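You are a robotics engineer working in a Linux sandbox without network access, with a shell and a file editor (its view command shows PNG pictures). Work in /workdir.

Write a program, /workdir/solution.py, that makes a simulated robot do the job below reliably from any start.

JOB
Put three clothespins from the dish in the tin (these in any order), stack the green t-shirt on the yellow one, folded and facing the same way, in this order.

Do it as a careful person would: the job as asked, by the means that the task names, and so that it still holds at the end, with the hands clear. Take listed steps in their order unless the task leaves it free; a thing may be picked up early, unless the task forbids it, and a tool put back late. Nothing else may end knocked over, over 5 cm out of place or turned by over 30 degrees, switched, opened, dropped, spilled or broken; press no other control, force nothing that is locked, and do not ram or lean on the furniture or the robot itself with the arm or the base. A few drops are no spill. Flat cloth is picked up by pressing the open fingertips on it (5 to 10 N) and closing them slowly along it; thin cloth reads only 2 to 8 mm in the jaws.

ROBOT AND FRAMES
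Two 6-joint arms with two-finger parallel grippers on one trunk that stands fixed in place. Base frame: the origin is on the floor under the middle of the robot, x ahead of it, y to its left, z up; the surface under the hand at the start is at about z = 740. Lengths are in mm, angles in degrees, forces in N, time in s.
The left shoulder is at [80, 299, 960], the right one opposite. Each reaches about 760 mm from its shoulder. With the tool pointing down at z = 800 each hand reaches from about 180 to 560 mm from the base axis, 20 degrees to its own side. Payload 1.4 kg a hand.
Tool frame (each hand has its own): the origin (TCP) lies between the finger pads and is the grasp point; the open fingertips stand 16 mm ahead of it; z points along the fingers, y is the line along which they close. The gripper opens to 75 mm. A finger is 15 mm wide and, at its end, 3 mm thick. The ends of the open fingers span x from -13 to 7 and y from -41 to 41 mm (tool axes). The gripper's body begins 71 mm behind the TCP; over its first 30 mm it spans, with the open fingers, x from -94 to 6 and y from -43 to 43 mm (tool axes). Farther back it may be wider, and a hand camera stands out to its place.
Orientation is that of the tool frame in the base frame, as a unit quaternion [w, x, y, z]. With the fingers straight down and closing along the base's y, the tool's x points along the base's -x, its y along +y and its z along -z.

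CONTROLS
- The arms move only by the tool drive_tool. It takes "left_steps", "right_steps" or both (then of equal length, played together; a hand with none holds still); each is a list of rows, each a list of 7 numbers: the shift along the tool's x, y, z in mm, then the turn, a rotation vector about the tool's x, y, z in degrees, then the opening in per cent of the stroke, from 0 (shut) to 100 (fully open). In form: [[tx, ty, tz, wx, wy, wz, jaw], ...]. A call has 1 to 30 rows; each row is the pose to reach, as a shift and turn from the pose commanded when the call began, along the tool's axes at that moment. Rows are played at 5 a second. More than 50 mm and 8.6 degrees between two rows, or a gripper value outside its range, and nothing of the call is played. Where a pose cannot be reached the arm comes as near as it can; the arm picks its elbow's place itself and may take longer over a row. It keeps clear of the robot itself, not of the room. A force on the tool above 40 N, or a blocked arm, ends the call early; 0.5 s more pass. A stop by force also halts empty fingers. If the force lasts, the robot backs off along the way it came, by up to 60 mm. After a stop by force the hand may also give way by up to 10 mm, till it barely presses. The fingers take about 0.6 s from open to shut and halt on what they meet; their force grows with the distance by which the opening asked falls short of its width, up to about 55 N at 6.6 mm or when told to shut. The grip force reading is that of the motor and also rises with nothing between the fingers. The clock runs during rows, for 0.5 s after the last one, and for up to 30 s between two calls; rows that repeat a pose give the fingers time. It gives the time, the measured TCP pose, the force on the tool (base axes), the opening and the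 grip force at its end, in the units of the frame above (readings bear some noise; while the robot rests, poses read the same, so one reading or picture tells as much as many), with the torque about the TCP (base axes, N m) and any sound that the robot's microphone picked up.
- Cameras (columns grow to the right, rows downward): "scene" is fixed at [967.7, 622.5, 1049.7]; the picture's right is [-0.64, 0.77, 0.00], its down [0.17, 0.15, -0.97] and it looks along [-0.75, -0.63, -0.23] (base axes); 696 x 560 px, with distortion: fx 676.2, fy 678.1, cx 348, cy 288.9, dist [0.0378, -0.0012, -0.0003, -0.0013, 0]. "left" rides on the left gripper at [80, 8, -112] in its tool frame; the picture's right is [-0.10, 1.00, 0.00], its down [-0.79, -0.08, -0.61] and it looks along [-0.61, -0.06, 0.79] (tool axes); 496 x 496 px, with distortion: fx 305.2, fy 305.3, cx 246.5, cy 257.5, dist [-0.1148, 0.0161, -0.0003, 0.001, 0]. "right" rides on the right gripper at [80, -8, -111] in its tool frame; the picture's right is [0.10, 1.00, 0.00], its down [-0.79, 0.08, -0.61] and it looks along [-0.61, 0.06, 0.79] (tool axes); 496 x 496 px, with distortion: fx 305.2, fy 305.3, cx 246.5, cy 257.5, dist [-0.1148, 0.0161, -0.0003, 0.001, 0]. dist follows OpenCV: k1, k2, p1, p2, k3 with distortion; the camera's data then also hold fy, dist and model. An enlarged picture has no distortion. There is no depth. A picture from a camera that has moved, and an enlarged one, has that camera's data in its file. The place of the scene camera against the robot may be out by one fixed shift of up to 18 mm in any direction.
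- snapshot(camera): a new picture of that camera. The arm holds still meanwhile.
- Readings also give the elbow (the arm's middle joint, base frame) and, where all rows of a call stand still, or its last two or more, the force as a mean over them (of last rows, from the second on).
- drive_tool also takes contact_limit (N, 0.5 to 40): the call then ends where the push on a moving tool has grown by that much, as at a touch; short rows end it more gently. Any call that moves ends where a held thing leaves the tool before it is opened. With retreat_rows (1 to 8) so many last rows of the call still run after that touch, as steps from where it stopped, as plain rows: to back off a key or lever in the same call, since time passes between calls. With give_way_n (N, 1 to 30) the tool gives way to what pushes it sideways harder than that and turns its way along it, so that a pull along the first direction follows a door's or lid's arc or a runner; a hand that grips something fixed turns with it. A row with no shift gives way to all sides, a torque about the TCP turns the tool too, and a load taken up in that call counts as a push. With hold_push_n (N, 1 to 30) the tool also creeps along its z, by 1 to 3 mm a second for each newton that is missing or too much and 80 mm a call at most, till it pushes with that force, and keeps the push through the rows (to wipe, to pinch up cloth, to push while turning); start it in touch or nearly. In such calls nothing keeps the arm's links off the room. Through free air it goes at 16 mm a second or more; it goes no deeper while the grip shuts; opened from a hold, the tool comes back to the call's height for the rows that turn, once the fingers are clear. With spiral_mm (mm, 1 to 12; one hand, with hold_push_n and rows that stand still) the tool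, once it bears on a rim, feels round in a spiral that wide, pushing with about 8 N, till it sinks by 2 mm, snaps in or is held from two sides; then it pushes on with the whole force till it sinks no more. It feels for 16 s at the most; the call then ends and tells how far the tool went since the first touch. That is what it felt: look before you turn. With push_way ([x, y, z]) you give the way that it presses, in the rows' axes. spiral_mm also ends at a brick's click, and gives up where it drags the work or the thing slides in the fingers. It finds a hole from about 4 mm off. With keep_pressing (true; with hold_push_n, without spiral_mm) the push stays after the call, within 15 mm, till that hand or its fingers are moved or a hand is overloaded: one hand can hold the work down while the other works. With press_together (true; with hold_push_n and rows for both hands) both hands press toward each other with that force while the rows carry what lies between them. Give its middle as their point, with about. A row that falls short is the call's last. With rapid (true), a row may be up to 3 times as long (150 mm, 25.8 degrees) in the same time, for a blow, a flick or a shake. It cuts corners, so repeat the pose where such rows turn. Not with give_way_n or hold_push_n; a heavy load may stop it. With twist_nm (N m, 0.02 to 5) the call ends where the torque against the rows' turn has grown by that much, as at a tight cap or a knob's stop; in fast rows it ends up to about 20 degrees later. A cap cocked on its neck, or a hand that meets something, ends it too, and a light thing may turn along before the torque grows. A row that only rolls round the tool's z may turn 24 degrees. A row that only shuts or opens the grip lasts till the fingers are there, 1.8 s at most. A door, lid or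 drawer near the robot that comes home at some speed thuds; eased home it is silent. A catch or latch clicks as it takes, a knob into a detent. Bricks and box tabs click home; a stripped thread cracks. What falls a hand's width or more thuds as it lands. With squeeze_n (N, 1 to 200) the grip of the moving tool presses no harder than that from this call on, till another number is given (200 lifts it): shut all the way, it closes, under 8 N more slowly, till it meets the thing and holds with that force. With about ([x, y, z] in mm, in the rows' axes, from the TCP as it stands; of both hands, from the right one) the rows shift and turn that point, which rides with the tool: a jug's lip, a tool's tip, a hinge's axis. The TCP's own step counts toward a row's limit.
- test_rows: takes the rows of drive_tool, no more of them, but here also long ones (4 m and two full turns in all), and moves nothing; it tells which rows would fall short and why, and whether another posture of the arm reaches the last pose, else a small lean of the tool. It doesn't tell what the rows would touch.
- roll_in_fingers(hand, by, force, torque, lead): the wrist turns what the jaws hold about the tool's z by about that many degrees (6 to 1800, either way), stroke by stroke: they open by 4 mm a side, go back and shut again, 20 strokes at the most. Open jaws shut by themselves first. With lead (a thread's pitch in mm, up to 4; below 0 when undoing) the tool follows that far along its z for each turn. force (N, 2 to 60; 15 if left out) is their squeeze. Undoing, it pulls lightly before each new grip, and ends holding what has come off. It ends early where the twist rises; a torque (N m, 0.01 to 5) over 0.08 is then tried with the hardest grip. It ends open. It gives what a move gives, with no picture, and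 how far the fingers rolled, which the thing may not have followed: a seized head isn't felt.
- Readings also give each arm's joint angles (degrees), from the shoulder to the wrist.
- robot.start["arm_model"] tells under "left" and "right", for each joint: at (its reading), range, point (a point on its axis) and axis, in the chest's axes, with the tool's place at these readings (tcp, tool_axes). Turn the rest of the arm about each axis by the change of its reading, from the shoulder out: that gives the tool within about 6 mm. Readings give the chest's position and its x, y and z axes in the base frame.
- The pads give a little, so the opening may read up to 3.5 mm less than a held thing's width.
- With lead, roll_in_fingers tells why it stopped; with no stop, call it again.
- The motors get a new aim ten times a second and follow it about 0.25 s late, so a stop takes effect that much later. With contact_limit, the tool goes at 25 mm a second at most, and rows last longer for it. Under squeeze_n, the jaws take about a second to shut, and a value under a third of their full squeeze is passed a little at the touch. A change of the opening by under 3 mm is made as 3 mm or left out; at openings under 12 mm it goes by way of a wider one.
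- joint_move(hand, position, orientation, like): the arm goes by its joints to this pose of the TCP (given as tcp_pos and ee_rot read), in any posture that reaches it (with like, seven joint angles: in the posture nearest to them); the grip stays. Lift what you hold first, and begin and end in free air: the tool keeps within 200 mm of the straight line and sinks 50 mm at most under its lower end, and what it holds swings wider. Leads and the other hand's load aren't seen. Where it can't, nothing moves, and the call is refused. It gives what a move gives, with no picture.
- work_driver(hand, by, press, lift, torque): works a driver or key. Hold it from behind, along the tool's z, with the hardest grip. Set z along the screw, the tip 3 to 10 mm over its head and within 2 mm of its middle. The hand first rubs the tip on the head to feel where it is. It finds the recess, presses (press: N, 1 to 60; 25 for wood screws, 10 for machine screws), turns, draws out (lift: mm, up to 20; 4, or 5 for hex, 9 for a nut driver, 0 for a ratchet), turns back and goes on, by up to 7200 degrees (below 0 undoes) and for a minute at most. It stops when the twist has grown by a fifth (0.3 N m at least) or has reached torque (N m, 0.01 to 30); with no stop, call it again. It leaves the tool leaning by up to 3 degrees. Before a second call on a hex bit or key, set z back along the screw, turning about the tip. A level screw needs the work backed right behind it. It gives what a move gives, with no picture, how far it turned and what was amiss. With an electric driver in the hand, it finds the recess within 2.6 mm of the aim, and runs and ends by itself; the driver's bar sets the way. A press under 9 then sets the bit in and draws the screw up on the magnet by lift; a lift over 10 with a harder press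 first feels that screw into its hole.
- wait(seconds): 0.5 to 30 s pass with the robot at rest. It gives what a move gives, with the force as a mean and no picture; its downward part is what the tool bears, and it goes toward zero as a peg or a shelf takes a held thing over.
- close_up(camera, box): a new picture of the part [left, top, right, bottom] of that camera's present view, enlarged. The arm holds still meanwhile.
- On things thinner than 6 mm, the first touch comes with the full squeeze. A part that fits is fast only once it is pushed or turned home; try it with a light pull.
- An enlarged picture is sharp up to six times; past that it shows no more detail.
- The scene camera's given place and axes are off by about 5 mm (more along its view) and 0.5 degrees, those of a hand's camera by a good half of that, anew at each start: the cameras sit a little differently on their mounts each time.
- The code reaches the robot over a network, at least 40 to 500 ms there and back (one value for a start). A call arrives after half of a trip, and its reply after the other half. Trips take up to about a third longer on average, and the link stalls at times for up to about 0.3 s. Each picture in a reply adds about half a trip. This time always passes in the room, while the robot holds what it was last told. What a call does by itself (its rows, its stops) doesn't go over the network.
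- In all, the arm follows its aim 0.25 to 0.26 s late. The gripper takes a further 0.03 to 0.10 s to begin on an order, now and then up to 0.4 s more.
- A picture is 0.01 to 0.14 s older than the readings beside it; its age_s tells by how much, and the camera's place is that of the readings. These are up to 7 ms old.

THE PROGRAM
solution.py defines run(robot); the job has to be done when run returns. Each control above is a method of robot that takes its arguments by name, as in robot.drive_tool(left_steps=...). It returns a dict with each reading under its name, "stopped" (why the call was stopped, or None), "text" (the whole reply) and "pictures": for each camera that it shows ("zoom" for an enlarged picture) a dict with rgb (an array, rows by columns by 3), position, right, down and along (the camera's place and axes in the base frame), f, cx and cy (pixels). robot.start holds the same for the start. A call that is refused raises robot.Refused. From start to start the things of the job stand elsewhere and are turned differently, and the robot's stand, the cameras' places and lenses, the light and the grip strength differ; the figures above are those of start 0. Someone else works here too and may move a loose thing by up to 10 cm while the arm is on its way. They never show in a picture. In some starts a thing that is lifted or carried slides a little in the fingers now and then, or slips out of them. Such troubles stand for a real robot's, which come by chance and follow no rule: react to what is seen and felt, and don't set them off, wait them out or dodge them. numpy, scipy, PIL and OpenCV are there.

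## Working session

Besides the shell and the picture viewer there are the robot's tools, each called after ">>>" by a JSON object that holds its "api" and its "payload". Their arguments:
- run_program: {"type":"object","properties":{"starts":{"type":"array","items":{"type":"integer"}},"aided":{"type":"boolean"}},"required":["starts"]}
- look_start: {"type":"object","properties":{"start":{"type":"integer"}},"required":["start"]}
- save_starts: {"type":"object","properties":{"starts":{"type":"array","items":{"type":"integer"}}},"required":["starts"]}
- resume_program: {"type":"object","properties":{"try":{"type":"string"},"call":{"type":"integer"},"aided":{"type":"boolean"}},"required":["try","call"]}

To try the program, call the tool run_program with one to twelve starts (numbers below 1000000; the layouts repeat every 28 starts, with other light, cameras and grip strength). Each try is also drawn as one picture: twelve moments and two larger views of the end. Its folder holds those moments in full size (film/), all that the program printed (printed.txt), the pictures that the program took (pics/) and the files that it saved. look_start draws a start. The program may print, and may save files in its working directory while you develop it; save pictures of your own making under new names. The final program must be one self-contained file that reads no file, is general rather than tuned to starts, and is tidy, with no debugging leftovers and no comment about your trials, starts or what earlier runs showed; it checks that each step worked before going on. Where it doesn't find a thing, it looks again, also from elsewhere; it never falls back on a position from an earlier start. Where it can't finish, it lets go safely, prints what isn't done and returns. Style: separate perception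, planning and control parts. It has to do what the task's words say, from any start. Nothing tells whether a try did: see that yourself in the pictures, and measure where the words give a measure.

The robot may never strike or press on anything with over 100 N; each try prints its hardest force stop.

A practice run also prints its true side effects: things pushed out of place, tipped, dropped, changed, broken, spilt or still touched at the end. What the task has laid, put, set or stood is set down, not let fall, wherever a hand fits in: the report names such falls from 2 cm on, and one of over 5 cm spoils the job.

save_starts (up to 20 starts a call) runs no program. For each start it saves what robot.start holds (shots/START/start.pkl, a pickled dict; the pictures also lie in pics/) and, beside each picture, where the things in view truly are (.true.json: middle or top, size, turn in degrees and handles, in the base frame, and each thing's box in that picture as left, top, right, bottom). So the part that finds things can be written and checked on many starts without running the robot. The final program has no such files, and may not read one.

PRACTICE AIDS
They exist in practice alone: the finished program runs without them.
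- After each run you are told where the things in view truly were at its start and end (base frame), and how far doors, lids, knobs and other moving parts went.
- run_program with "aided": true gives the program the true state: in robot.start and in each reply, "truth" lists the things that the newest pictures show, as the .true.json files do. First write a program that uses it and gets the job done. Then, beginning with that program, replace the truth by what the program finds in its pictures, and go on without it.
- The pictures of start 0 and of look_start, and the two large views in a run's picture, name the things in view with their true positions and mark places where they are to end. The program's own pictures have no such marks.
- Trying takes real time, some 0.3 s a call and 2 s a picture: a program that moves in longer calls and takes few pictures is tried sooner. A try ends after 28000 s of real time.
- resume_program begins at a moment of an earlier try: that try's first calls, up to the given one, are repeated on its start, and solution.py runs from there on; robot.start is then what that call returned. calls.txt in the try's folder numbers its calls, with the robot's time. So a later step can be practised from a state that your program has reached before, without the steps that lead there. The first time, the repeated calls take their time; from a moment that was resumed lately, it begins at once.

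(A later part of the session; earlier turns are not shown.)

```bash
cd /workdir; ls; wc -l src/[0-9]*.py exp/dev.py solution.py; cat tools/mk.sh
```

```text
exp
pics
runs
shots
solution.py
src
start0
tools
v
    28 src/00_head.py
   145 src/10_geom.py
   283 src/20_view.py
   183 src/30_ground.py
   114 src/35_things.py
   150 src/40_plan.py
    75 src/50_control.py
   261 src/55_skills.py
   281 src/60_job.py
   114 exp/dev.py
  1634 solution.py
  3268 total
#!/bin/bash
cd /workdir; cat src/[0-9]*.py "$@" > solution.py; python3 -c "import ast;ast.parse(open('solution.py').read())"
```

```bash
cd /workdir; cat src/00_head.py src/10_geom.py src/20_view.py
```

```text
"""Puts three clothespins in the tin, then spreads, folds and stacks the green t-shirt.

Parts: geometry, perception, planning, control, and the job's steps.
Lengths are in mm and angles in degrees, in the robot's base frame.
"""
from collections import namedtuple

import cv2
import numpy as np
from scipy.ndimage import map_coordinates
from scipy.optimize import least_squares
from scipy.spatial.transform import Rotation

HANDS = ("left", "right")
OTHER = {"left": "right", "right": "left"}
SIDE = {"left": 1.0, "right": -1.0}
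TABLE_Z = 740.0
TIP_AHEAD = 16.0        # fingertips ahead of the TCP
STROKE = 75.0           # widest opening of a gripper
UP = np.array([0.0, 0.0, 1.0])

Step = namedtuple("Step", "point axes opening")


class Failure(Exception):
    """A step that could not be done."""


# ----------------------------------------------------------------------------
# Geometry
# ----------------------------------------------------------------------------

JOINT_LIMITS = np.array([[-145, 170], [-85, 115], [5, 172], [-86, 86], [5, 175], [-115, 115]])
UPPER_ARM, FOREARM, FOREARM_BEND = 264.0, 252.2, 13.76
WRIST, HAND_LENGTH, HAND_OFFSET = 74.0, 166.3, 44.0
LONGEST_REACH = 506.0   # shoulder to wrist
CAMERA = np.array([80.0, 0.0, -112.0])
TRUNK_FRONT, TRUNK_TOP = 197.0, 886.0   # a hand camera keeps ahead of the one or above the other


def turn(axis, angle):
    c, s = np.cos(np.radians(angle)), np.sin(np.radians(angle))
    if axis == "y":
        return np.array([[c, 0, s], [0, 1, 0], [-s, 0, c]])
    return np.array([[c, -s, 0], [s, c, 0], [0, 0, 1]])


def twist(vector):
    return cv2.Rodrigues(np.radians(np.asarray(vector, float)))[0]


def twist_between(axes, other):
    """The rotation vector, in the first axes, that turns them into the other."""
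    return Rotation.from_matrix(axes.T @ other).as_rotvec(degrees=True)


def unit(v):
    v = np.asarray(v, float)
    return v / max(np.linalg.norm(v), 1e-9)


def heading(angle):
    return np.array([np.cos(np.radians(angle)), np.sin(np.radians(angle))])


def angle_of(v):
    return float(np.degrees(np.arctan2(v[1], v[0])))


def normal_of(v):
    """The vector turned a quarter turn to the left."""
    return np.array([-v[1], v[0]])


def wrap(angle, period=360.0):
    return (angle + period / 2) % period - period / 2


def at_height(xy, z):
    return np.array([xy[0], xy[1], z], float)


class Box(namedtuple("Box", "middle yaw size top")):
    """A thing that stands on the table; its first side lies along yaw."""

    def axes(self):
        return np.array([heading(self.yaw), heading(self.yaw + 90)])

    def place(self, along, across):
        return self.middle + np.array([along, across]) @ self.axes()

    def local(self, points):
        return (np.asarray(points)[..., :2] - self.middle) @ self.axes().T

    def corners(self):
        return self.middle + np.array([[1, 1], [-1, 1], [-1, -1], [1, -1]]) * self.size / 2 @ self.axes()

    def distance(self, points):
        return np.linalg.norm(np.maximum(np.abs(self.local(points)) - np.array(self.size) / 2, 0), axis=-1)


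def arm_base(hand):
    return np.array([60.0, 300.0 * SIDE[hand]])


def bearing(hand, point):
    return angle_of(np.asarray(point)[:2] - arm_base(hand))


def tool_axes(toward, lean=0.0, yaw=None):
    """Fingers down, leaning toward one direction; the camera looks toward yaw."""
    roll = 0.0 if yaw is None else toward - yaw
    return turn("z", toward) @ turn("y", -lean) @ np.diag([-1.0, 1.0, -1.0]) @ turn("z", roll)


def joint_angles(hand, point, axes):
    """The six joint angles of a tool pose, or None beyond the arm's reach."""
    wrist = point - HAND_LENGTH * axes[:, 2] - HAND_OFFSET * axes[:, 0]
    offset = wrist[:2] - arm_base(hand)
    swing = angle_of(offset)
    local = turn("z", -swing) @ axes
    yaw = np.degrees(np.arcsin(np.clip(local[1, 2], -1, 1)))
    pitch = np.degrees(np.arctan2(-local[2, 2], local[0, 2]))
    out, up = np.array([np.linalg.norm(offset) - 20, wrist[2] - 960]) - WRIST * heading(-pitch)
    span = np.hypot(out, up)
    if not 60 < span < LONGEST_REACH:
        return None
    bend = np.arccos((span ** 2 - UPPER_ARM ** 2 - FOREARM ** 2) / (2 * UPPER_ARM * FOREARM))
    shoulder = np.degrees(np.arctan2(out, up) - np.arctan2(
        FOREARM * np.sin(bend), UPPER_ARM + FOREARM * np.cos(bend)))
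    elbow = np.degrees(bend) + FOREARM_BEND
    rest = (turn("y", pitch) @ turn("z", yaw)).T @ local
    roll = np.degrees(np.arctan2(rest[2, 1], rest[1, 1]))
    side = SIDE[hand]
    return np.array([-side * swing, shoulder, elbow, pitch - shoulder - elbow + 90,
                     90 + side * yaw, -side * roll])


def reachable(hand, point, axes, margin=0.0):
    camera = point + axes @ CAMERA
    if camera[0] < TRUNK_FRONT + margin and camera[2] < TRUNK_TOP + margin:
        return False
    q = joint_angles(hand, point, axes)
    return q is not None and bool(np.all((q > JOINT_LIMITS[:, 0] + margin)
                                         & (q < JOINT_LIMITS[:, 1] - margin)))


def within_reach(hand, point, axes):
    """The tool axes, leaned and rolled just enough for the arm to reach the point."""
    toward = turn("z", bearing(hand, point))
    for lean in sorted(range(-60, 126, 2), key=lambda lean: max(lean, -4 * lean)):
        leaned = toward @ turn("y", -lean) @ toward.T @ axes
        q = joint_angles(hand, point, leaned)
        if q is not None:
            excess = q[-1] - np.clip(q[-1], *(JOINT_LIMITS[-1] + [1, -1]))
            leaned = leaned @ turn("z", SIDE[hand] * excess)
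            if reachable(hand, point, leaned):
                return leaned
    raise Failure(f"the {hand} arm does not reach {np.round(point)}")


def tilt_and_roll(hand, start, goal):
    """The tilt about x and y, then the roll, from one step to another, the way round that the wrist can go."""
    local = start.axes.T @ goal.axes
    tilt = unit(np.cross(UP, local[:, 2])) * np.degrees(np.arccos(np.clip(local[2, 2], -1, 1)))
    roll = angle_of((twist(tilt).T @ local)[:, 0])
    joints = [joint_angles(hand, step.point, step.axes) for step in (start, goal)]
    if all(q is not None for q in joints):
        by_wrist = SIDE[hand] * (joints[0][-1] - joints[1][-1])
        roll = by_wrist + wrap(roll - by_wrist)
    return tilt + roll * UP


# ----------------------------------------------------------------------------
# Perception: pictures, colours and the cameras' true aim
# ----------------------------------------------------------------------------

def gripper_parts(opening):
    """Corner points of the two fingers and of the gripper's body, in the tool's axes."""
    parts = [np.array([[x, y, z] for x in (-94, 6) for y in (-52, 52) for z in (-66, -110)], float)]
    for side in (-1, 1):
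        inner = side * opening / 2
        parts.append(np.array([[x, inner + side * y, z] for z, xs, thickness in
                               ((TIP_AHEAD, (-13, 7), 3), (-71, (-60, 8), 21))
                               for x in xs for y in (0, thickness)]))
    return parts


class View:
    """One picture of a hand camera, with the tool pose at which it was taken."""

    def __init__(self, hand, picture, point, axes, joints, opening):
        self.hand, self.rgb = hand, picture["rgb"]
        self.point, self.axes, self.joints = point, axes, joints
        self.read_position = np.array(picture["position"], float)
        self.read_frame = np.column_stack([picture["right"], picture["down"], picture["along"]])
        self.position, self.frame = self.read_position, self.read_frame
        self.focal = np.array([picture["f"], picture.get("fy", picture["f"])])
        self.centre = np.array([picture["cx"], picture["cy"]])
        self.distortion = np.array(picture.get("dist", np.zeros(5)), float)
        self.clear = self._clear_of_gripper(opening)
        self.table_colour = self._colours = None

    def _clear_of_gripper(self, opening):
        clear = np.ones(self.rgb.shape[:2], np.uint8)
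        for part in gripper_parts(opening):
            corners = self.pixels(part @ self.axes.T + self.point).round().astype(np.int32)
            cv2.fillConvexPoly(clear, cv2.convexHull(corners), 0)
        clear = cv2.erode(clear, disc(8))
        clear[:2] = clear[-2:] = 0
        clear[:, :2] = clear[:, -2:] = 0
        return clear > 0

    def aim(self, error, slack=None):
        """Corrects the camera's pose for the wrist's pitch, yaw and roll error and its mount."""
        before_roll = self.axes @ turn("z", SIDE[self.hand] * self.joints[-1])
        shift = twist(before_roll @ (error[:3] if slack is None else error[:3] + slack))
        self.frame = shift @ self.read_frame
        self.position = self.point + shift @ (self.read_position - self.point + self.axes @ error[3:6])
        return self

    def rays(self, pixels):
        matrix = np.array([[self.focal[0], 0, self.centre[0]], [0, self.focal[1], self.centre[1]], [0, 0, 1]])
        flat = cv2.undistortPoints(np.float64(pixels).reshape(-1, 1, 2), matrix, self.distortion)
        return np.column_stack([flat.reshape(-1, 2), np.ones(len(flat))])

    def hit(self, rays, z):
        """Where rays (camera axes) meet a level plane."""
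        way = rays @ self.frame.T
        return self.position[:2] + way[:, :2] * ((z - self.position[2]) / np.minimum(way[:, 2], -0.02))[:, None]

    def pixels(self, points):
        local = (points - self.position) @ self.frame
        flat = local[..., :2] / np.maximum(local[..., 2:], 1.0)
        radius = np.minimum((flat ** 2).sum(-1, keepdims=True), 3.0)
        return flat * (1 + self.distortion[0] * radius + self.distortion[1] * radius ** 2) * self.focal + self.centre

    def find_table_colour(self):
        smooth = self.rgb.astype(np.float32) + 4
        red, blue = np.log(smooth[..., 0] / smooth[..., 1]), np.log(smooth[..., 2] / smooth[..., 1])
        wood = self.clear & (red > -0.02) & (red < 0.36) & (blue < -0.12) & (blue > -0.58)
        if wood.sum() < 500:
            return np.array([190.0, 168.0, 125.0])
        wood &= smooth[..., 1] > 0.8 * np.percentile(smooth[wood, 1], 85)
        return np.median(smooth[wood], axis=0)

    def colours(self):
        """Redness, blueness and brightness of each pixel, measured against the table top."""
        if self._colours is None:
            if self.table_colour is None:
                self.table_colour = self.find_table_colour()
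            shade = (cv2.GaussianBlur(self.rgb.astype(np.float32), (0, 0), 0.8) + 4) / self.table_colour
            self._colours = np.log(shade[..., 0] / shade[..., 1]), np.log(shade[..., 2] / shade[..., 1]), shade[..., 1]
        return self._colours

    def mask(self, colour):
        red, blue, light = self.colours()
        found = {
            "green": lambda: (red < -0.24) & (blue < 0.12),
            "red": lambda: red > 0.5,
            "blue": lambda: (red < -0.2) & (blue > 0.22) & (light > 0.33),
            "yellow": lambda: (blue < -0.3) & (red > -0.1) & (red < 0.12 - 0.12 * blue) & (light > 0.4),
            "grey": lambda: (red > -0.19) & (red < 0.03) & (blue > 0.085) & (light > 0.4),
            "wood": lambda: (np.abs(red) < 0.12) & (blue > -0.25) & (blue < 0.13) & (light > 0.45),
        }[colour]()
        return found & self.clear


def blobs(mask, least_area=20):
    """The connected parts of a mask, largest first."""
    count, labels, stats, _ = cv2.connectedComponentsWithStats(mask.astype(np.uint8))
    order = sorted(range(1, count), key=lambda k: -stats[k, cv2.CC_STAT_AREA])
    return [labels == k for k in order if stats[k, cv2.CC_STAT_AREA] >= least_area]


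def disc(radius):
    size = 2 * int(round(radius)) + 1
    return cv2.getStructuringElement(cv2.MORPH_ELLIPSE, (size, size))


def grown(mask, radius):
    return cv2.dilate(mask.astype(np.uint8), disc(radius)) > 0


def shrunk(mask, radius):
    return cv2.erode(mask.astype(np.uint8), disc(radius)) > 0


def outline_of(mask):
    contours, _ = cv2.findContours(mask.astype(np.uint8), cv2.RETR_EXTERNAL, cv2.CHAIN_APPROX_NONE)
    return max(contours, key=cv2.contourArea)[:, 0]


def filled(mask):
    result = np.zeros(mask.shape, np.uint8)
    contours, _ = cv2.findContours(mask.astype(np.uint8), cv2.RETR_EXTERNAL, cv2.CHAIN_APPROX_NONE)
    cv2.drawContours(result, contours, -1, 1, -1)
    return result > 0


COMPASS = np.array([heading(a) for a in range(0, 360, 15)])
LANDMARKS = {"blue": (TABLE_Z + 2, TABLE_Z + 8), "yellow": (TABLE_Z + 28, TABLE_Z + 38)}
EDGE_BANDS = {"near": (120.0, 400.0), "far": (680.0, 1500.0)}


class Sighting:
    """The outline of the dish (blue) or of the pile's top shirt (yellow) in one view."""

    def __init__(self, view, colour, mask):
        self.view, self.colour = view, colour
        hidden = grown(~view.clear | view.mask("green"), 4)
        hull = cv2.convexHull(outline_of(mask))[:, 0]
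        self.rays = view.rays(hull)
        free = ~hidden[hull[:, 1], hull[:, 0]]
        valid = free[(view.hit(self.rays, LANDMARKS[colour][1]) @ COMPASS.T).argmax(0)]
        self.valid = valid[:12] & valid[12:]

    def extents(self):
        """How far the thing reaches in each compass direction."""
        return np.min([(self.view.hit(self.rays, z) @ COMPASS.T).max(0) for z in LANDMARKS[self.colour]], axis=0)

    def middles(self):
        extents = self.extents()
        return (extents[:12] - extents[12:]) / 2

    def widths(self):
        extents = self.extents()
        return extents[:12] + extents[12:]


def sight(view, colour):
    """The dish or the yellow shirt in a view, told by colour and size."""
    mask = view.mask(colour)
    if colour == "blue":
        mask = (mask | (view.mask("red") & grown(mask, 6))) & ~grown(shrunk(view.mask("yellow"), 2), 25)
        mask = shrunk(grown(mask, 2), 2)
    for blob in blobs(grown(shrunk(mask, 1), 1), 300)[:3]:
        flat = view.hit(view.rays(outline_of(blob)), LANDMARKS[colour][1])
        area, middle = cv2.contourArea(flat.astype(np.float32)), flat.mean(0)
        least, most = (7000, 30000) if colour == "blue" else (14000, 70000)
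        if least < area < most and 250 < middle[0] < 800:
            return Sighting(view, colour, blob)
    return None


def table_edges(view):
    """Rays to the table's near and far edge, as far as the view shows them."""
    wood = view.mask("wood")
    rim = np.zeros(wood.shape, np.uint8)
    for blob in blobs(grown(shrunk(wood, 2), 2), 1500):
        cv2.polylines(rim, [outline_of(blob)], True, 1)
    rim[grown(~view.clear, 3)] = 0
    rows, columns = np.nonzero(rim)
    if len(rows) < 50:
        return {}
    rays = view.rays(np.column_stack([columns, rows]))
    flat = view.hit(rays, TABLE_Z)
    rng, edges = np.random.default_rng(0), {}
    for name, (least, most) in EDGE_BANDS.items():
        band = np.flatnonzero((flat[:, 0] > least) & (flat[:, 0] < most))
        if len(band) < 80:
            continue
        first, second = rng.choice(band, (2, 300))
        run = flat[first] - flat[second]
        lengthwise = (np.abs(run[:, 1]) > 120) & (np.abs(run[:, 0]) < 0.3 * np.abs(run[:, 1]))
        if not lengthwise.any():
            continue
        planes = np.cross(rays[first], rays[second])[lengthwise]
        planes /= np.linalg.norm(planes, axis=1, keepdims=True)
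        offsets = planes @ rays.T * view.focal[0]
        beyond = np.minimum((offsets > 4).mean(1), (offsets < -4).mean(1))
        support = (np.abs(offsets[:, band]) < 1.0) & (beyond < 0.04)[:, None]
        best = band[support[support.sum(1).argmax()]]
        if len(best) >= 80:
            best = best[np.argsort(flat[best, 1])]
            edges[name] = np.array([rays[part].mean(0) for part in np.array_split(best, 6)])
    return edges


class Calibration:
    """What is wrong with the hand cameras' read poses, found from the table's edges, dish and pile."""

    ERROR_SPREAD = np.array([4.0, 4.0, 4.0, 2.5, 2.5, 2.5])
    SLACK = 0.3

    def __init__(self, views):
        self.error = {hand: np.zeros(6) for hand in HANDS}
        self.table = np.array([260.0, 950.0, 0.0])
        self.sightings = [s for view in views for s in (sight(view, "blue"), sight(view, "yellow")) if s is not None]
        self.table_colour = {hand: np.median([v.table_colour for v in views if v.hand == hand], axis=0) for hand in HANDS}
        self._drop_partly_hidden()
        edges = [table_edges(view) for view in views]

        def misfit(x, scale):
            self.error = {"left": x[:6] * self.ERROR_SPREAD, "right": x[6:12] * self.ERROR_SPREAD}
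            self.table = np.array([260.0, 950.0, 0.0]) + x[12:15] * [100, 200, 6]
            parts = []
            for k, view in enumerate(views):
                view.aim(self.error[view.hand], x[15 + 3 * k:18 + 3 * k] * self.SLACK)
                parts.append(self._edge_misfit(view, edges[k]))
            for colour in LANDMARKS:
                group = [s for s in self.sightings if s.colour == colour]
                if len(group) > 1:
                    middles, valid = np.array([s.middles() for s in group]), np.array([s.valid for s in group])
                    mean = (middles * valid).sum(0) / np.maximum(valid.sum(0), 1)
                    parts.append((middles - mean)[valid] / 2.0)
            return np.concatenate([soft(np.concatenate(parts), scale), x])

        x = np.zeros(15 + 3 * len(views))
        for scale in (20.0, 4.0, 1.5):
            x = least_squares(misfit, x, args=(scale,), max_nfev=8).x
        self.residual = float(np.median(np.abs(misfit(x, 1.5)[:-len(x)])))

    def _drop_partly_hidden(self):
        for colour in LANDMARKS:
            group = [s for s in self.sightings if s.colour == colour]
            if len(group) > 2:
                widths = np.ma.array([s.widths() for s in group], mask=[~s.valid for s in group])
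                usual = np.ma.median(widths, axis=0).filled(1.0)
                for s in group:
                    s.valid &= np.abs(s.widths() / usual - 1) < 0.15

    def _edge_misfit(self, view, edges):
        """How far, in half pixels, the seen edges lie from the table's."""
        parts = [np.zeros(0)]
        for name, rays in edges.items():
            anchor = np.array([self.table[0 if name == "near" else 1], 0.0, TABLE_Z])
            plane = unit(np.cross(anchor - view.position, np.append(heading(90 + self.table[2]), 0.0)))
            parts.append(rays @ view.frame.T @ plane * view.focal[0] * 2)
        return np.concatenate(parts)

    def apply(self, view):
        """Aims a new view and tells it the table's colour."""
        view.table_colour = self.table_colour[view.hand]
        return view.aim(self.error[view.hand])

    def refine(self, view):
        """Aims a view of the table, with a last correction from the table's edges."""
        error, edges = self.error[view.hand], table_edges(self.apply(view))

        def misfit(x):
            view.aim(error, x * self.SLACK)
            return np.concatenate([soft(self._edge_misfit(view, edges), 3.0), x])

        misfit(least_squares(misfit, np.zeros(3), max_nfev=8).x)
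        return view

    def near_edge(self, y):
        return self.table[0] - y * np.tan(np.radians(self.table[2]))


def soft(residuals, scale):
    """Residuals whose squares grow only slowly past scale, so that outliers count little."""
    return np.sign(residuals) * scale * np.sqrt(np.log1p((residuals / scale) ** 2))
```

```bash
cd /workdir; cat src/60_job.py; cat exp/dev.py
```

```text
# ----------------------------------------------------------------------------
# The job's steps
# ----------------------------------------------------------------------------

class PinJob:
    """Moves three pins into the tin."""

    COUNT = 3

    def __init__(self, worker):
        self.worker, self.arms, self.scene = worker, worker.arms, worker.scene

    def do(self):
        placed = 0
        for _ in range(3 * self.COUNT):
            loose, inside = self.overlook()
            if placed >= self.COUNT or not loose:
                break
            try:
                self.move(min(loose, key=lambda pin: pin.middle[0]), placed)
                placed += 1
            except Failure as trouble:
                print(f"Trying again: {trouble}.")
                self.back_off()
        if inside < 0.55 * self.COUNT:
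            raise Failure("not all three clothespins are seen in the tin")

    def overlook(self):
        """The pins outside of the tin, and how many pins' worth of red is in it."""
        tin, dish = self.scene.tin.middle, self.scene.dish.middle
        self.worker.make_room(["left"])
        views = [self.worker.view_from("left", (tin[0] + 30, (tin[1] + dish[1]) / 2, 990), 12, 0)]
        self.find_tin(views)
        loose = [pin for pin in find_pins(views[0]) if self.scene.tin.distance(pin.middle) > 0]
        return loose, pins_inside(views[0], self.scene.tin)

    def find_tin(self, views):
        """Brings the tin's place up to date, with more views if it does not seem to be where it was."""
        known, hand = self.scene.tin, views[0].hand
        tin = find_container(views, TIN, around(known.middle, 130), 0.3)
        if tin is None or np.linalg.norm(tin.middle - known.middle) > 12:
            for across, yaw in ((70, -30), (-70, 30)):
                pose = looking(hand, at_height(known.middle + [10, across], 950), 0, yaw)
                self.arms.move({hand: [pose._replace(opening=self.arms.aim[hand].opening)]}, rest=1)
                views = views + [self.worker.view(hand)]
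            tin = find_container(views, TIN, around(known.middle, 160), 0.55)
        if tin is None:
            raise Failure("the tin is not to be seen")
        self.scene.tin = tin._replace(yaw=known.yaw + wrap(tin.yaw - known.yaw, 180))

    def move(self, pin, number):
        hand, grip = self.aim_at(pin)
        arms = self.arms
        arms.move({hand: [shifted(grip, UP * 30)]})
        arms.move({hand: [grip]}, speed=70, rest=1)
        if arms.point(hand)[2] > grip.point[2] + 7:
            raise Failure("a finger came down on a clothespin")
        arms.move({hand: [shifted(grip, grip.axes[:, 0] * (k % 2) * 1.5, 0.0) for k in range(1, 9)]}, squeeze_n=25)
        arms.move({hand: [shifted(grip, UP * 70, 0.0)]}, speed=150)
        self.check_grip(hand)
        arms.move({hand: [shifted(plan_pin_place(hand, self.scene.tin, number), UP * 85)]}, speed=180, rest=1)
        self.find_tin([self.worker.view(hand)])
        place = self.worker.level(hand, plan_pin_place(hand, self.scene.tin, number))
        arms.move({hand: [shifted(place, UP * 60), shifted(place, UP * 20)]}, speed=110, rest=1)
        self.check_grip(hand)
        if arms.point(hand)[2] > place.point[2] + 26:
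            raise Failure("the clothespin did not go into the tin")
        arms.move({hand: [place]}, speed=50, rest=1)
        opening = arms.opening(hand) + 11
        arms.move({hand: [shifted(place, UP * dz, opening) for dz in (1.5, 0, 1.5, 25, 100)]}, squeeze_n=200)

    def aim_at(self, pin):
        """Hovers over a pin till a look from there finds it under the fingers."""
        for _ in range(4):
            hand, grip = plan_pin_grip(pin, [self.scene.tin])
            self.worker.make_room([hand])
            self.arms.move({hand: [shifted(self.worker.level(hand, grip), UP * 95, STROKE)]}, rest=1)
            seen = [other for other in find_pins(self.worker.view(hand)) if self.scene.tin.distance(other.middle) > 0]
            if not seen:
                break
            expected, pin = pin, min(seen, key=lambda other: np.linalg.norm(other.middle - pin.middle))
            hand_now, grip = plan_pin_grip(pin, [self.scene.tin])
            if hand_now == hand and np.linalg.norm(pin.middle - expected.middle) < 25:
                return hand, self.worker.level(hand, grip)
        raise Failure("a clothespin is not where it was")

    def check_grip(self, hand):
        if not 6 < self.arms.opening(hand) < 27:
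            raise Failure("the hand holds no clothespin")

    def back_off(self):
        """Sets down a pin that is still held, on the free table, and lifts the hands."""
        arms = self.arms
        for hand in self.worker.holders():
            spot = np.array([self.scene.tin.middle[0] + 60, self.scene.lane()[1] - 60])
            down = self.worker.level(hand, tips_at(spot, TABLE_Z + 4, tool_axes(bearing(hand, spot))))
            arms.move({hand: [arms.step(hand, UP * 70), shifted(down, UP * 90), down]}, speed=100)
        arms.move({hand: [arms.step(hand, UP * dz, max(arms.opening(hand), 30)) for dz in (2, 0, max(900 - arms.aim[hand].point[2], 2))]
                   for hand in HANDS}, squeeze_n=200)


class ShirtJob:
    """Spreads the green shirt face down, folds it and lays it on the pile."""

    DIAGONAL = 440.0        # least taut gap from a sleeve to the far hem corner
    SIDE_FOLD, HEM_FOLD = 92.0, 82.0    # half widths at the chest and at the hem
    HEM_TRAVEL = 290.0
    PILE_IN_REACH = -345.0  # both hands reach a pile up to this y

    def __init__(self, worker):
        self.worker, self.arms, self.scene = worker, worker.arms, worker.scene
        self.bed, self.home = plan_bed(self.scene), None

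    def do(self):
        for attempt in range(12):
            try:
                shirt, flat = self.spread(attempt)
                self.fold_sides(shirt, flat)
                packet = self.fold_hem(flat)
                self.stack(packet)
                return
            except Failure as trouble:
                print(f"Trying again: {trouble}.")
                self.worker.put_down()
        raise Failure("the green t-shirt is not folded and stacked")

    # Spreading

    def spread(self, attempt):
        """Works on the shirt till it lies flat and face down on its bed."""
        worker, hem_lays = self.worker, 0
        for _ in range(8):
            shirt = worker.look_at_shirt()
            flat, misfit = fit_flat(shirt, self.scene.calibration.near_edge(shirt.middle[1]))
            is_open = shirt.area > 85000 and misfit < 30000
            if is_open and shirt.shows_print():
                self.open_up(shirt, *plan_cross_pick_up(shirt, flat, self.scene.obstacles()))
                hem_lays = 0
            elif misfit < 2000 and np.linalg.norm(flat.outline() - self.bed.outline(), axis=1).max() < 45:
                return shirt, flat
            elif is_open and hem_lays < 2:
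                self.lay_by_hem(shirt, flat)
                hem_lays += 1
            else:
                self.open_up(shirt, *plan_pick_up(shirt, self.scene.obstacles(), attempt % 3))
                hem_lays = 0
        raise Failure("the t-shirt does not come flat")

    def open_up(self, shirt, holder, pinch):
        """Finds a diagonal by taking the lowest corner in turns, lays that out, and then lays the shirt by its sleeves."""
        worker = self.worker
        middle = np.array([470.0, np.clip(self.scene.lane_middle(), -70, 70)])
        worker.hang_up(holder, pinch, shirt)
        for turns_left in range(4, -1, -1):
            gap = worker.take_lowest(holder)
            worker.carry_abreast([(middle, 1270, np.clip(0.75 * gap, 200, 330), 80, 80)])
            if gap > 300:
                gap = worker.stretch(middle, 1270, gap - 20, 80, 80)
            if gap > self.DIAGONAL or not turns_left:
                break
            worker.hand_over(holder, gap)
            holder = OTHER[holder]
        self.lay_by_sleeves(worker.lay_toward(gap, 310, 320, self.bed, 80))

    def lay_by_sleeves(self, ends):
        """On a shirt laid by its diagonal, one sleeve is the far tip and the other is the end further from it."""
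        worker, shirt = self.worker, self.worker.look_at_shirt()
        far = shirt.tip(heading(0))
        ends = {hand: shirt.nearest(end + [-25, SIDE[hand] * 40]) for hand, end in ends.items()}
        near_hand = max(HANDS, key=lambda hand: np.linalg.norm(ends[hand] - far))
        tips = {near_hand: ends[near_hand], OTHER[near_hand]: far}
        worker.pinch({hand: plan_tip_pinch(hand, shirt, tip, self.scene.obstacles()) for hand, tip in tips.items()})
        middle = np.array([470.0, self.scene.lane_middle()])
        worker.carry_abreast([(middle, 1000, 280, 30), (middle, 1250, 300, 75)])
        worker.lay_toward(worker.stretch(middle, 1250, 325, 75), 370, 285, self.bed)

    def lay_by_hem(self, shirt, flat):
        worker, bed, (along, across) = self.worker, self.bed, flat.axes()
        worker.pinch({hand: plan_tip_pinch(hand, shirt, shirt.tip(along + 0.8 * SIDE[hand] * across), self.scene.obstacles())
                      for hand in HANDS})
        worker.carry_abreast([(bed.place(260, 0), 950, 220, 30), (bed.place(110, 0), 1190, 220, 45)])
        worker.lay_away(worker.stretch(bed.place(110, 0), 1190, 235, 45), bed)

    # Folding

    def fold_sides(self, shirt, flat):
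        hem = shirt.edge(flat.place(340, 0), flat.axes()[0])
        for hand in HANDS:
            self.fold_in(hand, shirt, flat, hem - flat.axes()[0] * 22, self.HEM_FOLD, opening=28.0, inset=6, rise=0.9, sweep=22)
        for hand in HANDS:
            self.fold_in(hand, shirt, flat, hem - flat.axes()[0] * 305, self.SIDE_FOLD, opening=36.0, inset=10, rise=0.65, sweep=45)

    def fold_in(self, hand, shirt, flat, middle, half_width, opening, inset, rise, sweep):
        """Folds the edge that lies abreast of a place on the shirt's middle line in, along a line at half_width."""
        outward = flat.axes()[1] * SIDE[hand]
        pinch = plan_pinch(hand, shirt.edge(middle, outward) - outward * inset, -outward, opening,
                           flat.yaw, 25, self.scene.obstacles(), deepest=60)
        self.worker.pinch({hand: pinch})
        travel = 2 * ((pinch.spot - middle) @ outward - half_width) - 16
        self.worker.fold_over({hand: -outward * travel}, rise, 6, sweep, opening * 2 / 3)

    def fold_hem(self, flat):
        """Folds the strip's hem toward the collar; gives the box round the packet."""
        worker, (along, across) = self.worker, flat.axes()
        strip = worker.look_at_shirt(TABLE_Z + 10)
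        if not 150 < strip.box(flat.yaw).size[1] < 220:
            raise Failure("the t-shirt's sides are not folded in")
        outward = {hand: unit(along + across * SIDE[hand]) for hand in HANDS}
        worker.pinch({hand: plan_pinch(hand, strip.tip(way) - way * 18, -way, 50.0, flat.yaw - SIDE[hand] * 45, 10,
                                       self.scene.obstacles(), least_lean=39) for hand, way in outward.items()})
        worker.fold_over({hand: -along * self.HEM_TRAVEL for hand in HANDS}, 0.65, 14, 45, 24.0,
                         {hand: tool_axes(flat.yaw - SIDE[hand] * 80, 36) for hand in HANDS})
        return flat.yaw

    # Stacking

    def stack(self, yaw):
        self.find_pile()
        self.home = self.home or self.scene.pile
        if self.scene.pile.middle[1] < self.PILE_IN_REACH - 10:
            self.worker.push(self.scene.pile, heading(93) * (self.PILE_IN_REACH + 5 - self.scene.pile.middle[1]))
            self.find_pile()
        self.turn_onto_pile(self.worker.look_at_shirt(TABLE_Z + 15), yaw)
        way_home = self.home.middle - self.scene.pile.middle
        if np.linalg.norm(way_home) > 12:
            self.worker.push(self.scene.pile, way_home + unit(way_home) * 4)
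            self.scene.pile = self.scene.pile._replace(middle=self.home.middle)
        self.check_stack()

    def views_of_pile(self):
        self.worker.make_room(["right"])
        pile = self.scene.pile
        return [self.worker.view_from("right", at_height(pile.place(along, across), 1010), 0, pile.yaw + yaw)
                for along, across, yaw in ((-10, 0, 0), (50, 50, -20), (50, -50, 20))]

    def find_pile(self):
        pile = find_slab(self.views_of_pile(), "yellow", PILE, around(self.scene.pile.middle, 200), 0.3)
        if pile is None:
            raise Failure("the yellow t-shirt is not to be seen")
        self.scene.pile = pile

    def turn_onto_pile(self, packet, yaw):
        """Lifts the packet by the corners of its fold, and lays it on the pile with its front up."""
        worker, pile = self.worker, self.scene.pile
        along, across = heading(yaw), heading(yaw + 90)
        fold = packet.edge(packet.middle, along)
        spots = {hand: packet.edge(fold - along * 25, across * SIDE[hand]) + along * 13 - across * SIDE[hand] * 20 for hand in HANDS}
        middle, gap = sum(spots.values()) / 2, np.linalg.norm(spots["left"] - spots["right"])
        if not 110 < gap < 180:
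            raise Failure("the t-shirt is not folded square")
        worker.pinch({hand: Pinch(resting_on(spot, TABLE_Z, tool_axes(yaw - SIDE[hand] * 90, 28), 50.0), spot, 0)
                      for hand, spot in spots.items()})

        def carry(stations, speed):
            worker.carry({hand: [tips_at(spot + heading(way + 90) * SIDE[hand] * gap / 2, z, tool_axes(way - SIDE[hand] * 90, 28))
                                 for spot, z, way in stations] for hand in HANDS}, speed=speed)

        carry([(middle - along * back, TABLE_Z + height, yaw) for back, height in ((35, 90), (100, 190), (150, 260), (130, 315))], 150)
        carry([(pile.place(ahead - 92, 0), pile.top + height, pile.yaw)
               for ahead, height in ((210, 275), (210, 228), (178, 186), (92, 112), (25, 42), (0, 14))], 120)
        worker.let_go({hand: -heading(pile.yaw) * 22 for hand in HANDS}, 30.0)

    def check_stack(self):
        pile = self.scene.pile
        shirt = find_shirt(self.views_of_pile(), pile.top + 12)
        if shirt is None:
            raise Failure("the green t-shirt is not on the pile")
        box = shirt.box(pile.yaw)
        print("stack", pile.local(box.middle), box.size)


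def run(robot):
    worker = Worker(robot)
    try:
        worker.survey()
        PinJob(worker).do()
        ShirtJob(worker).do()
    except (Failure, robot.Refused) as trouble:
        print(f"Not done: {trouble}.")
    worker.put_down()
    worker.make_room([])


# ---- development harness ----
import pickle, time, builtins, traceback, sys
np.set_printoptions(precision=1, suppress=True, linewidth=200)
_LOG = open('log.txt', 'w'); _R = [None]; _N = [0]
def log(*a): builtins.print(*a, file=_LOG, flush=True)
def print(*a): log('PRINT', *a); builtins.print(f'[{_R[0].n}]', *a)
def who(k=2): return sys._getframe(k).f_code.co_name
def tr():
    t = _R[0].truth.get('green t-shirt')
    return t and {k: t.get(k) for k in ('own_corners', 'neck', 'lies_open', 'top_z')}
class Recorder:
    def __init__(s, robot):
        s.robot, s.start, s.Refused, s.calls, s.last = robot, robot.start, robot.Refused, [], robot.start
        s.truth = {t['name']: t for t in robot.start.get('truth', [])}; s.t0 = time.time(); s.n = 0
        pickle.dump({k: v for k, v in robot.start.items() if k != 'pictures'}, open('start.pkl', 'wb'))
    def __getattr__(s, name):
        def call(**kw):
            rep = getattr(s.robot, name)(**kw); s.n += 1
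            for t in rep.get('truth', []): s.truth[t['name']] = t
            if 'left_tcp_pos' in rep:
                s.last = rep; st = [f.name for f in traceback.extract_stack() if f.name not in ('move', '_play', 'call', 'carry', 'carry_abreast', 'wrapped')][-2:]
                log(f"#{s.n} t={rep['time_s']} real={time.time()-s.t0:.0f} {'/'.join(st)} r{max([len(v) for k, v in kw.items() if k.endswith('_steps')] + [0])}",
                    *[f"{h[0].upper()} {np.array(rep[h+'_tcp_pos']).round()} w{rep[h+'_grip_width']} F{np.linalg.norm(rep[h+'_wrist_force']):.0f}" for h in HANDS if h + '_steps' in kw], rep['stopped'] or '')
            s.calls.append((name, kw, {k: v for k, v in rep.items() if k != 'pictures'},
                            {c: {k: v for k, v in p.items() if k != 'rgb'} for c, p in rep.get('pictures', {}).items()}))
            return rep
        return call
    def dump(s): pickle.dump(s.calls, open('log.pkl', 'wb'))
def ortho(views, z=745):
    acc, wt = 0, 0
    for v in views:
        L = from_above(v, np.dstack([cv2.distanceTransform(v.clear.astype(np.uint8), cv2.DIST_L2, 3).clip(0, 25) / 25, v.rgb]), z)
        w = L[..., 0] * np.exp(-np.linalg.norm(GRID - v.position[:2], axis=-1) / 25.)
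        acc = acc + L[..., 1:] * w[..., None]; wt = wt + w
    return np.ascontiguousarray((acc / np.maximum(wt, 1e-30)[..., None])[..., ::-1].astype(np.uint8))
def after(owner, name, hook):
    old = owner[name] if isinstance(owner, dict) else getattr(owner, name)
    def wrapped(*a, **k):
        r = old(*a, **k)
        try: hook(r, *a, **k)
        except Exception: log('hook', name, traceback.format_exc()[-400:])
        return r
    owner.__setitem__(name, wrapped) if isinstance(owner, dict) else setattr(owner, name, wrapped)
_TOP = {}
def _save_top(): cv2.imwrite(_TOP['file'], _TOP['im'][::-1, ::-1][60:380, _TOP['c'] - 160:_TOP['c'] + 160])
def _mark(p, c=(0, 255, 255)):
    if _TOP: cv2.drawMarker(_TOP['im'], tuple(int(x) for x in grid_cells(np.array(p)[:2])), c, cv2.MARKER_CROSS, 8, 1); _save_top()
def _on_shirt(sil, views, z):
    if sil is None: return log('LOOK none')
    tag = [f.name for f in traceback.extract_stack() if f.name not in ('wrapped', 'look_at_shirt', '_on_shirt')][-1]
    _N[0] += 1; im = ortho(views, z); t = tr()
    cv2.polylines(im, [grid_cells(sil.outline).astype(np.int32)], True, (255, 255, 255), 1)
    if t and t['own_corners']:
        for p, c in zip(t['own_corners'] + [t['neck']], [(255, 0, 0), (255, 200, 0), (0, 0, 255), (255, 0, 255), (0, 0, 0)]):
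            cv2.circle(im, tuple(int(c) for c in grid_cells(np.array(p[:2]))), 3, c, 1)
    _TOP.update(im=im, file=f'top{_N[0]:02d}_{tag}.jpg', c=int(np.clip(660 - grid_cells(sil.middle)[0], 160, 500))); _save_top()
    pickle.dump(dict(mask=np.packbits(sil.mask), emblem=np.packbits(sil.emblem), unseen=np.packbits(sil.unseen), truth=t, n=_R[0].n), open(f'top{_N[0]:02d}_{tag}.pkl', 'wb'))
    log('LOOK', _N[0], tag, 'call', _R[0].n, 'area', round(sil.area), 'middle', sil.middle, 'emblem', sil.emblem.sum() * 4, t)
def _on_flat(r, *a):
    log('FLAT', r)
    if _TOP and r[1] < 40000: cv2.polylines(_TOP['im'], [grid_cells(r[0].outline()).astype(np.int32)], True, (255, 0, 255), 1); _save_top()
def _on_corner(p, views, holder, height):
    ims = []; log('CORNER', p, 'holder', holder, tr())
    for v in views:
        im = np.ascontiguousarray(v.rgb[..., ::-1]); m = shirt_masks(v)[0]; im[m & ~shrunk(m, 1)] = 255
        if p is not None: cv2.circle(im, tuple(int(c) for c in v.pixels(p)), 6, (0, 0, 255), 2)
        ims.append(cv2.resize(im[::-1, ::-1], (330, 330), interpolation=cv2.INTER_AREA))
    _N[0] += 1; cv2.imwrite(f'air{_N[0]:02d}.jpg', np.hstack(ims))
_SCENE = []
def peek(tag, p, half=170, cam='scene'):
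    r = _R[0]
    if cam == 'scene':
        if not _SCENE: _SCENE.append(r.snapshot(camera='scene')['pictures']['scene'])
        c = _SCENE[0]
    else: c = r.snapshot(camera=cam)['pictures'][cam]
    l = (np.array(p, float) - c['position']) @ np.column_stack([c['right'], c['down'], c['along']]); H, W = c['rgb'].shape[:2]
    q = l[:2] / l[2]; q = q * (1 + c['dist'][0] * q @ q)
    u, v = q * c['f'] + [c['cx'], c['cy']]; rad = min(half / l[2] * c['f'], W / 2 - 2)
    u, v = np.clip(u, rad, W - rad), np.clip(v, rad * .75, H - rad * .75)
    im = r.close_up(camera=cam, box=[int(u - rad), int(v - .75 * rad), int(u + rad), int(v + .75 * rad)])['pictures']['zoom']['rgb']
    _N[0] += 1; cv2.imwrite(f'z{_N[0]:02d}_{tag}.jpg', im[..., ::-1] if cam == 'scene' else im[::-1, ::-1, ::-1])
def final_views(job):
    a = job.arms; pile = job.scene.pile
    for k, (dx, dy, z, lean, yaw) in enumerate([(-20, 0, 1010, 0, 0), (0, 170, 900, 30, -90)]):
        a.move({'right': [Step(at_height(pile.place(dx, dy), z), tool_axes(pile.yaw + yaw, lean), STROKE)]}, rest=1)
        peek(f'pile{k}', at_height(pile.middle, 795), 175, 'right')
    log('FINAL', _R[0].truth.get('green t-shirt'), _R[0].truth.get('folded yellow t-shirt'))
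def instrument():
    G = globals()
    after(G, 'find_shirt', _on_shirt); after(G, 'fit_flat', _on_flat); after(G, 'lowest_corner', _on_corner)
    after(G, 'lowest_height', lambda r, v, h: log('LOW', r, h))
    after(G, 'plan_bed', lambda r, s: log('BED', r))
    after(G, 'find_pins', lambda r, v: log('PINS', [(p.middle, round(p.yaw)) for p in r], [(t['centre'], t['yaw']) for t in _R[0].calls[-1][2].get('truth', []) if t['name'] == 'clothespin']))
    after(G, 'pins_inside', lambda r, v, t: log('INSIDE', round(r, 2)))
    after(G, 'fit_outline', lambda r, *a: log('FIT', r[0].size, r[0].middle, r[0].yaw, round(r[1], 2)))
    after(Worker, 'survey', lambda r, w: (log('CAL', w.scene.calibration.error, w.scene.calibration.table, 'lane', w.scene.lane(), _R[0].truth), pickle.dump(
        dict({n: getattr(w.scene, n) and tuple(getattr(w.scene, n)) for n in ('tin', 'dish', 'pile', 'basket')}, table=w.scene.calibration.table, error=w.scene.calibration.error, colour=w.scene.calibration.table_colour), open('scene.pkl', 'wb'))))
    after(Worker, 'stretch', lambda r, *a: log('TAUT', round(r), tr()))
    after(Worker, 'take_lowest', lambda r, *a: log('LENGTH', round(r)))
    old = Worker.pinch
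    def wrapped(self, P):
        for h, p in P.items():
            if p: _mark(p.spot); log('PINCH', h, p.spot, p.cost)
        return old(self, P)
    Worker.pinch = wrapped
    after(ShirtJob, 'check_stack', lambda r, j, *a: final_views(j))
_run = run
def run(robot):
    rec = _R[0] = Recorder(robot); instrument()
    try: globals().get('go', _run)(rec)
    except Exception: log(traceback.format_exc()); builtins.print(traceback.format_exc()[-300:])
    finally: rec.dump()
```

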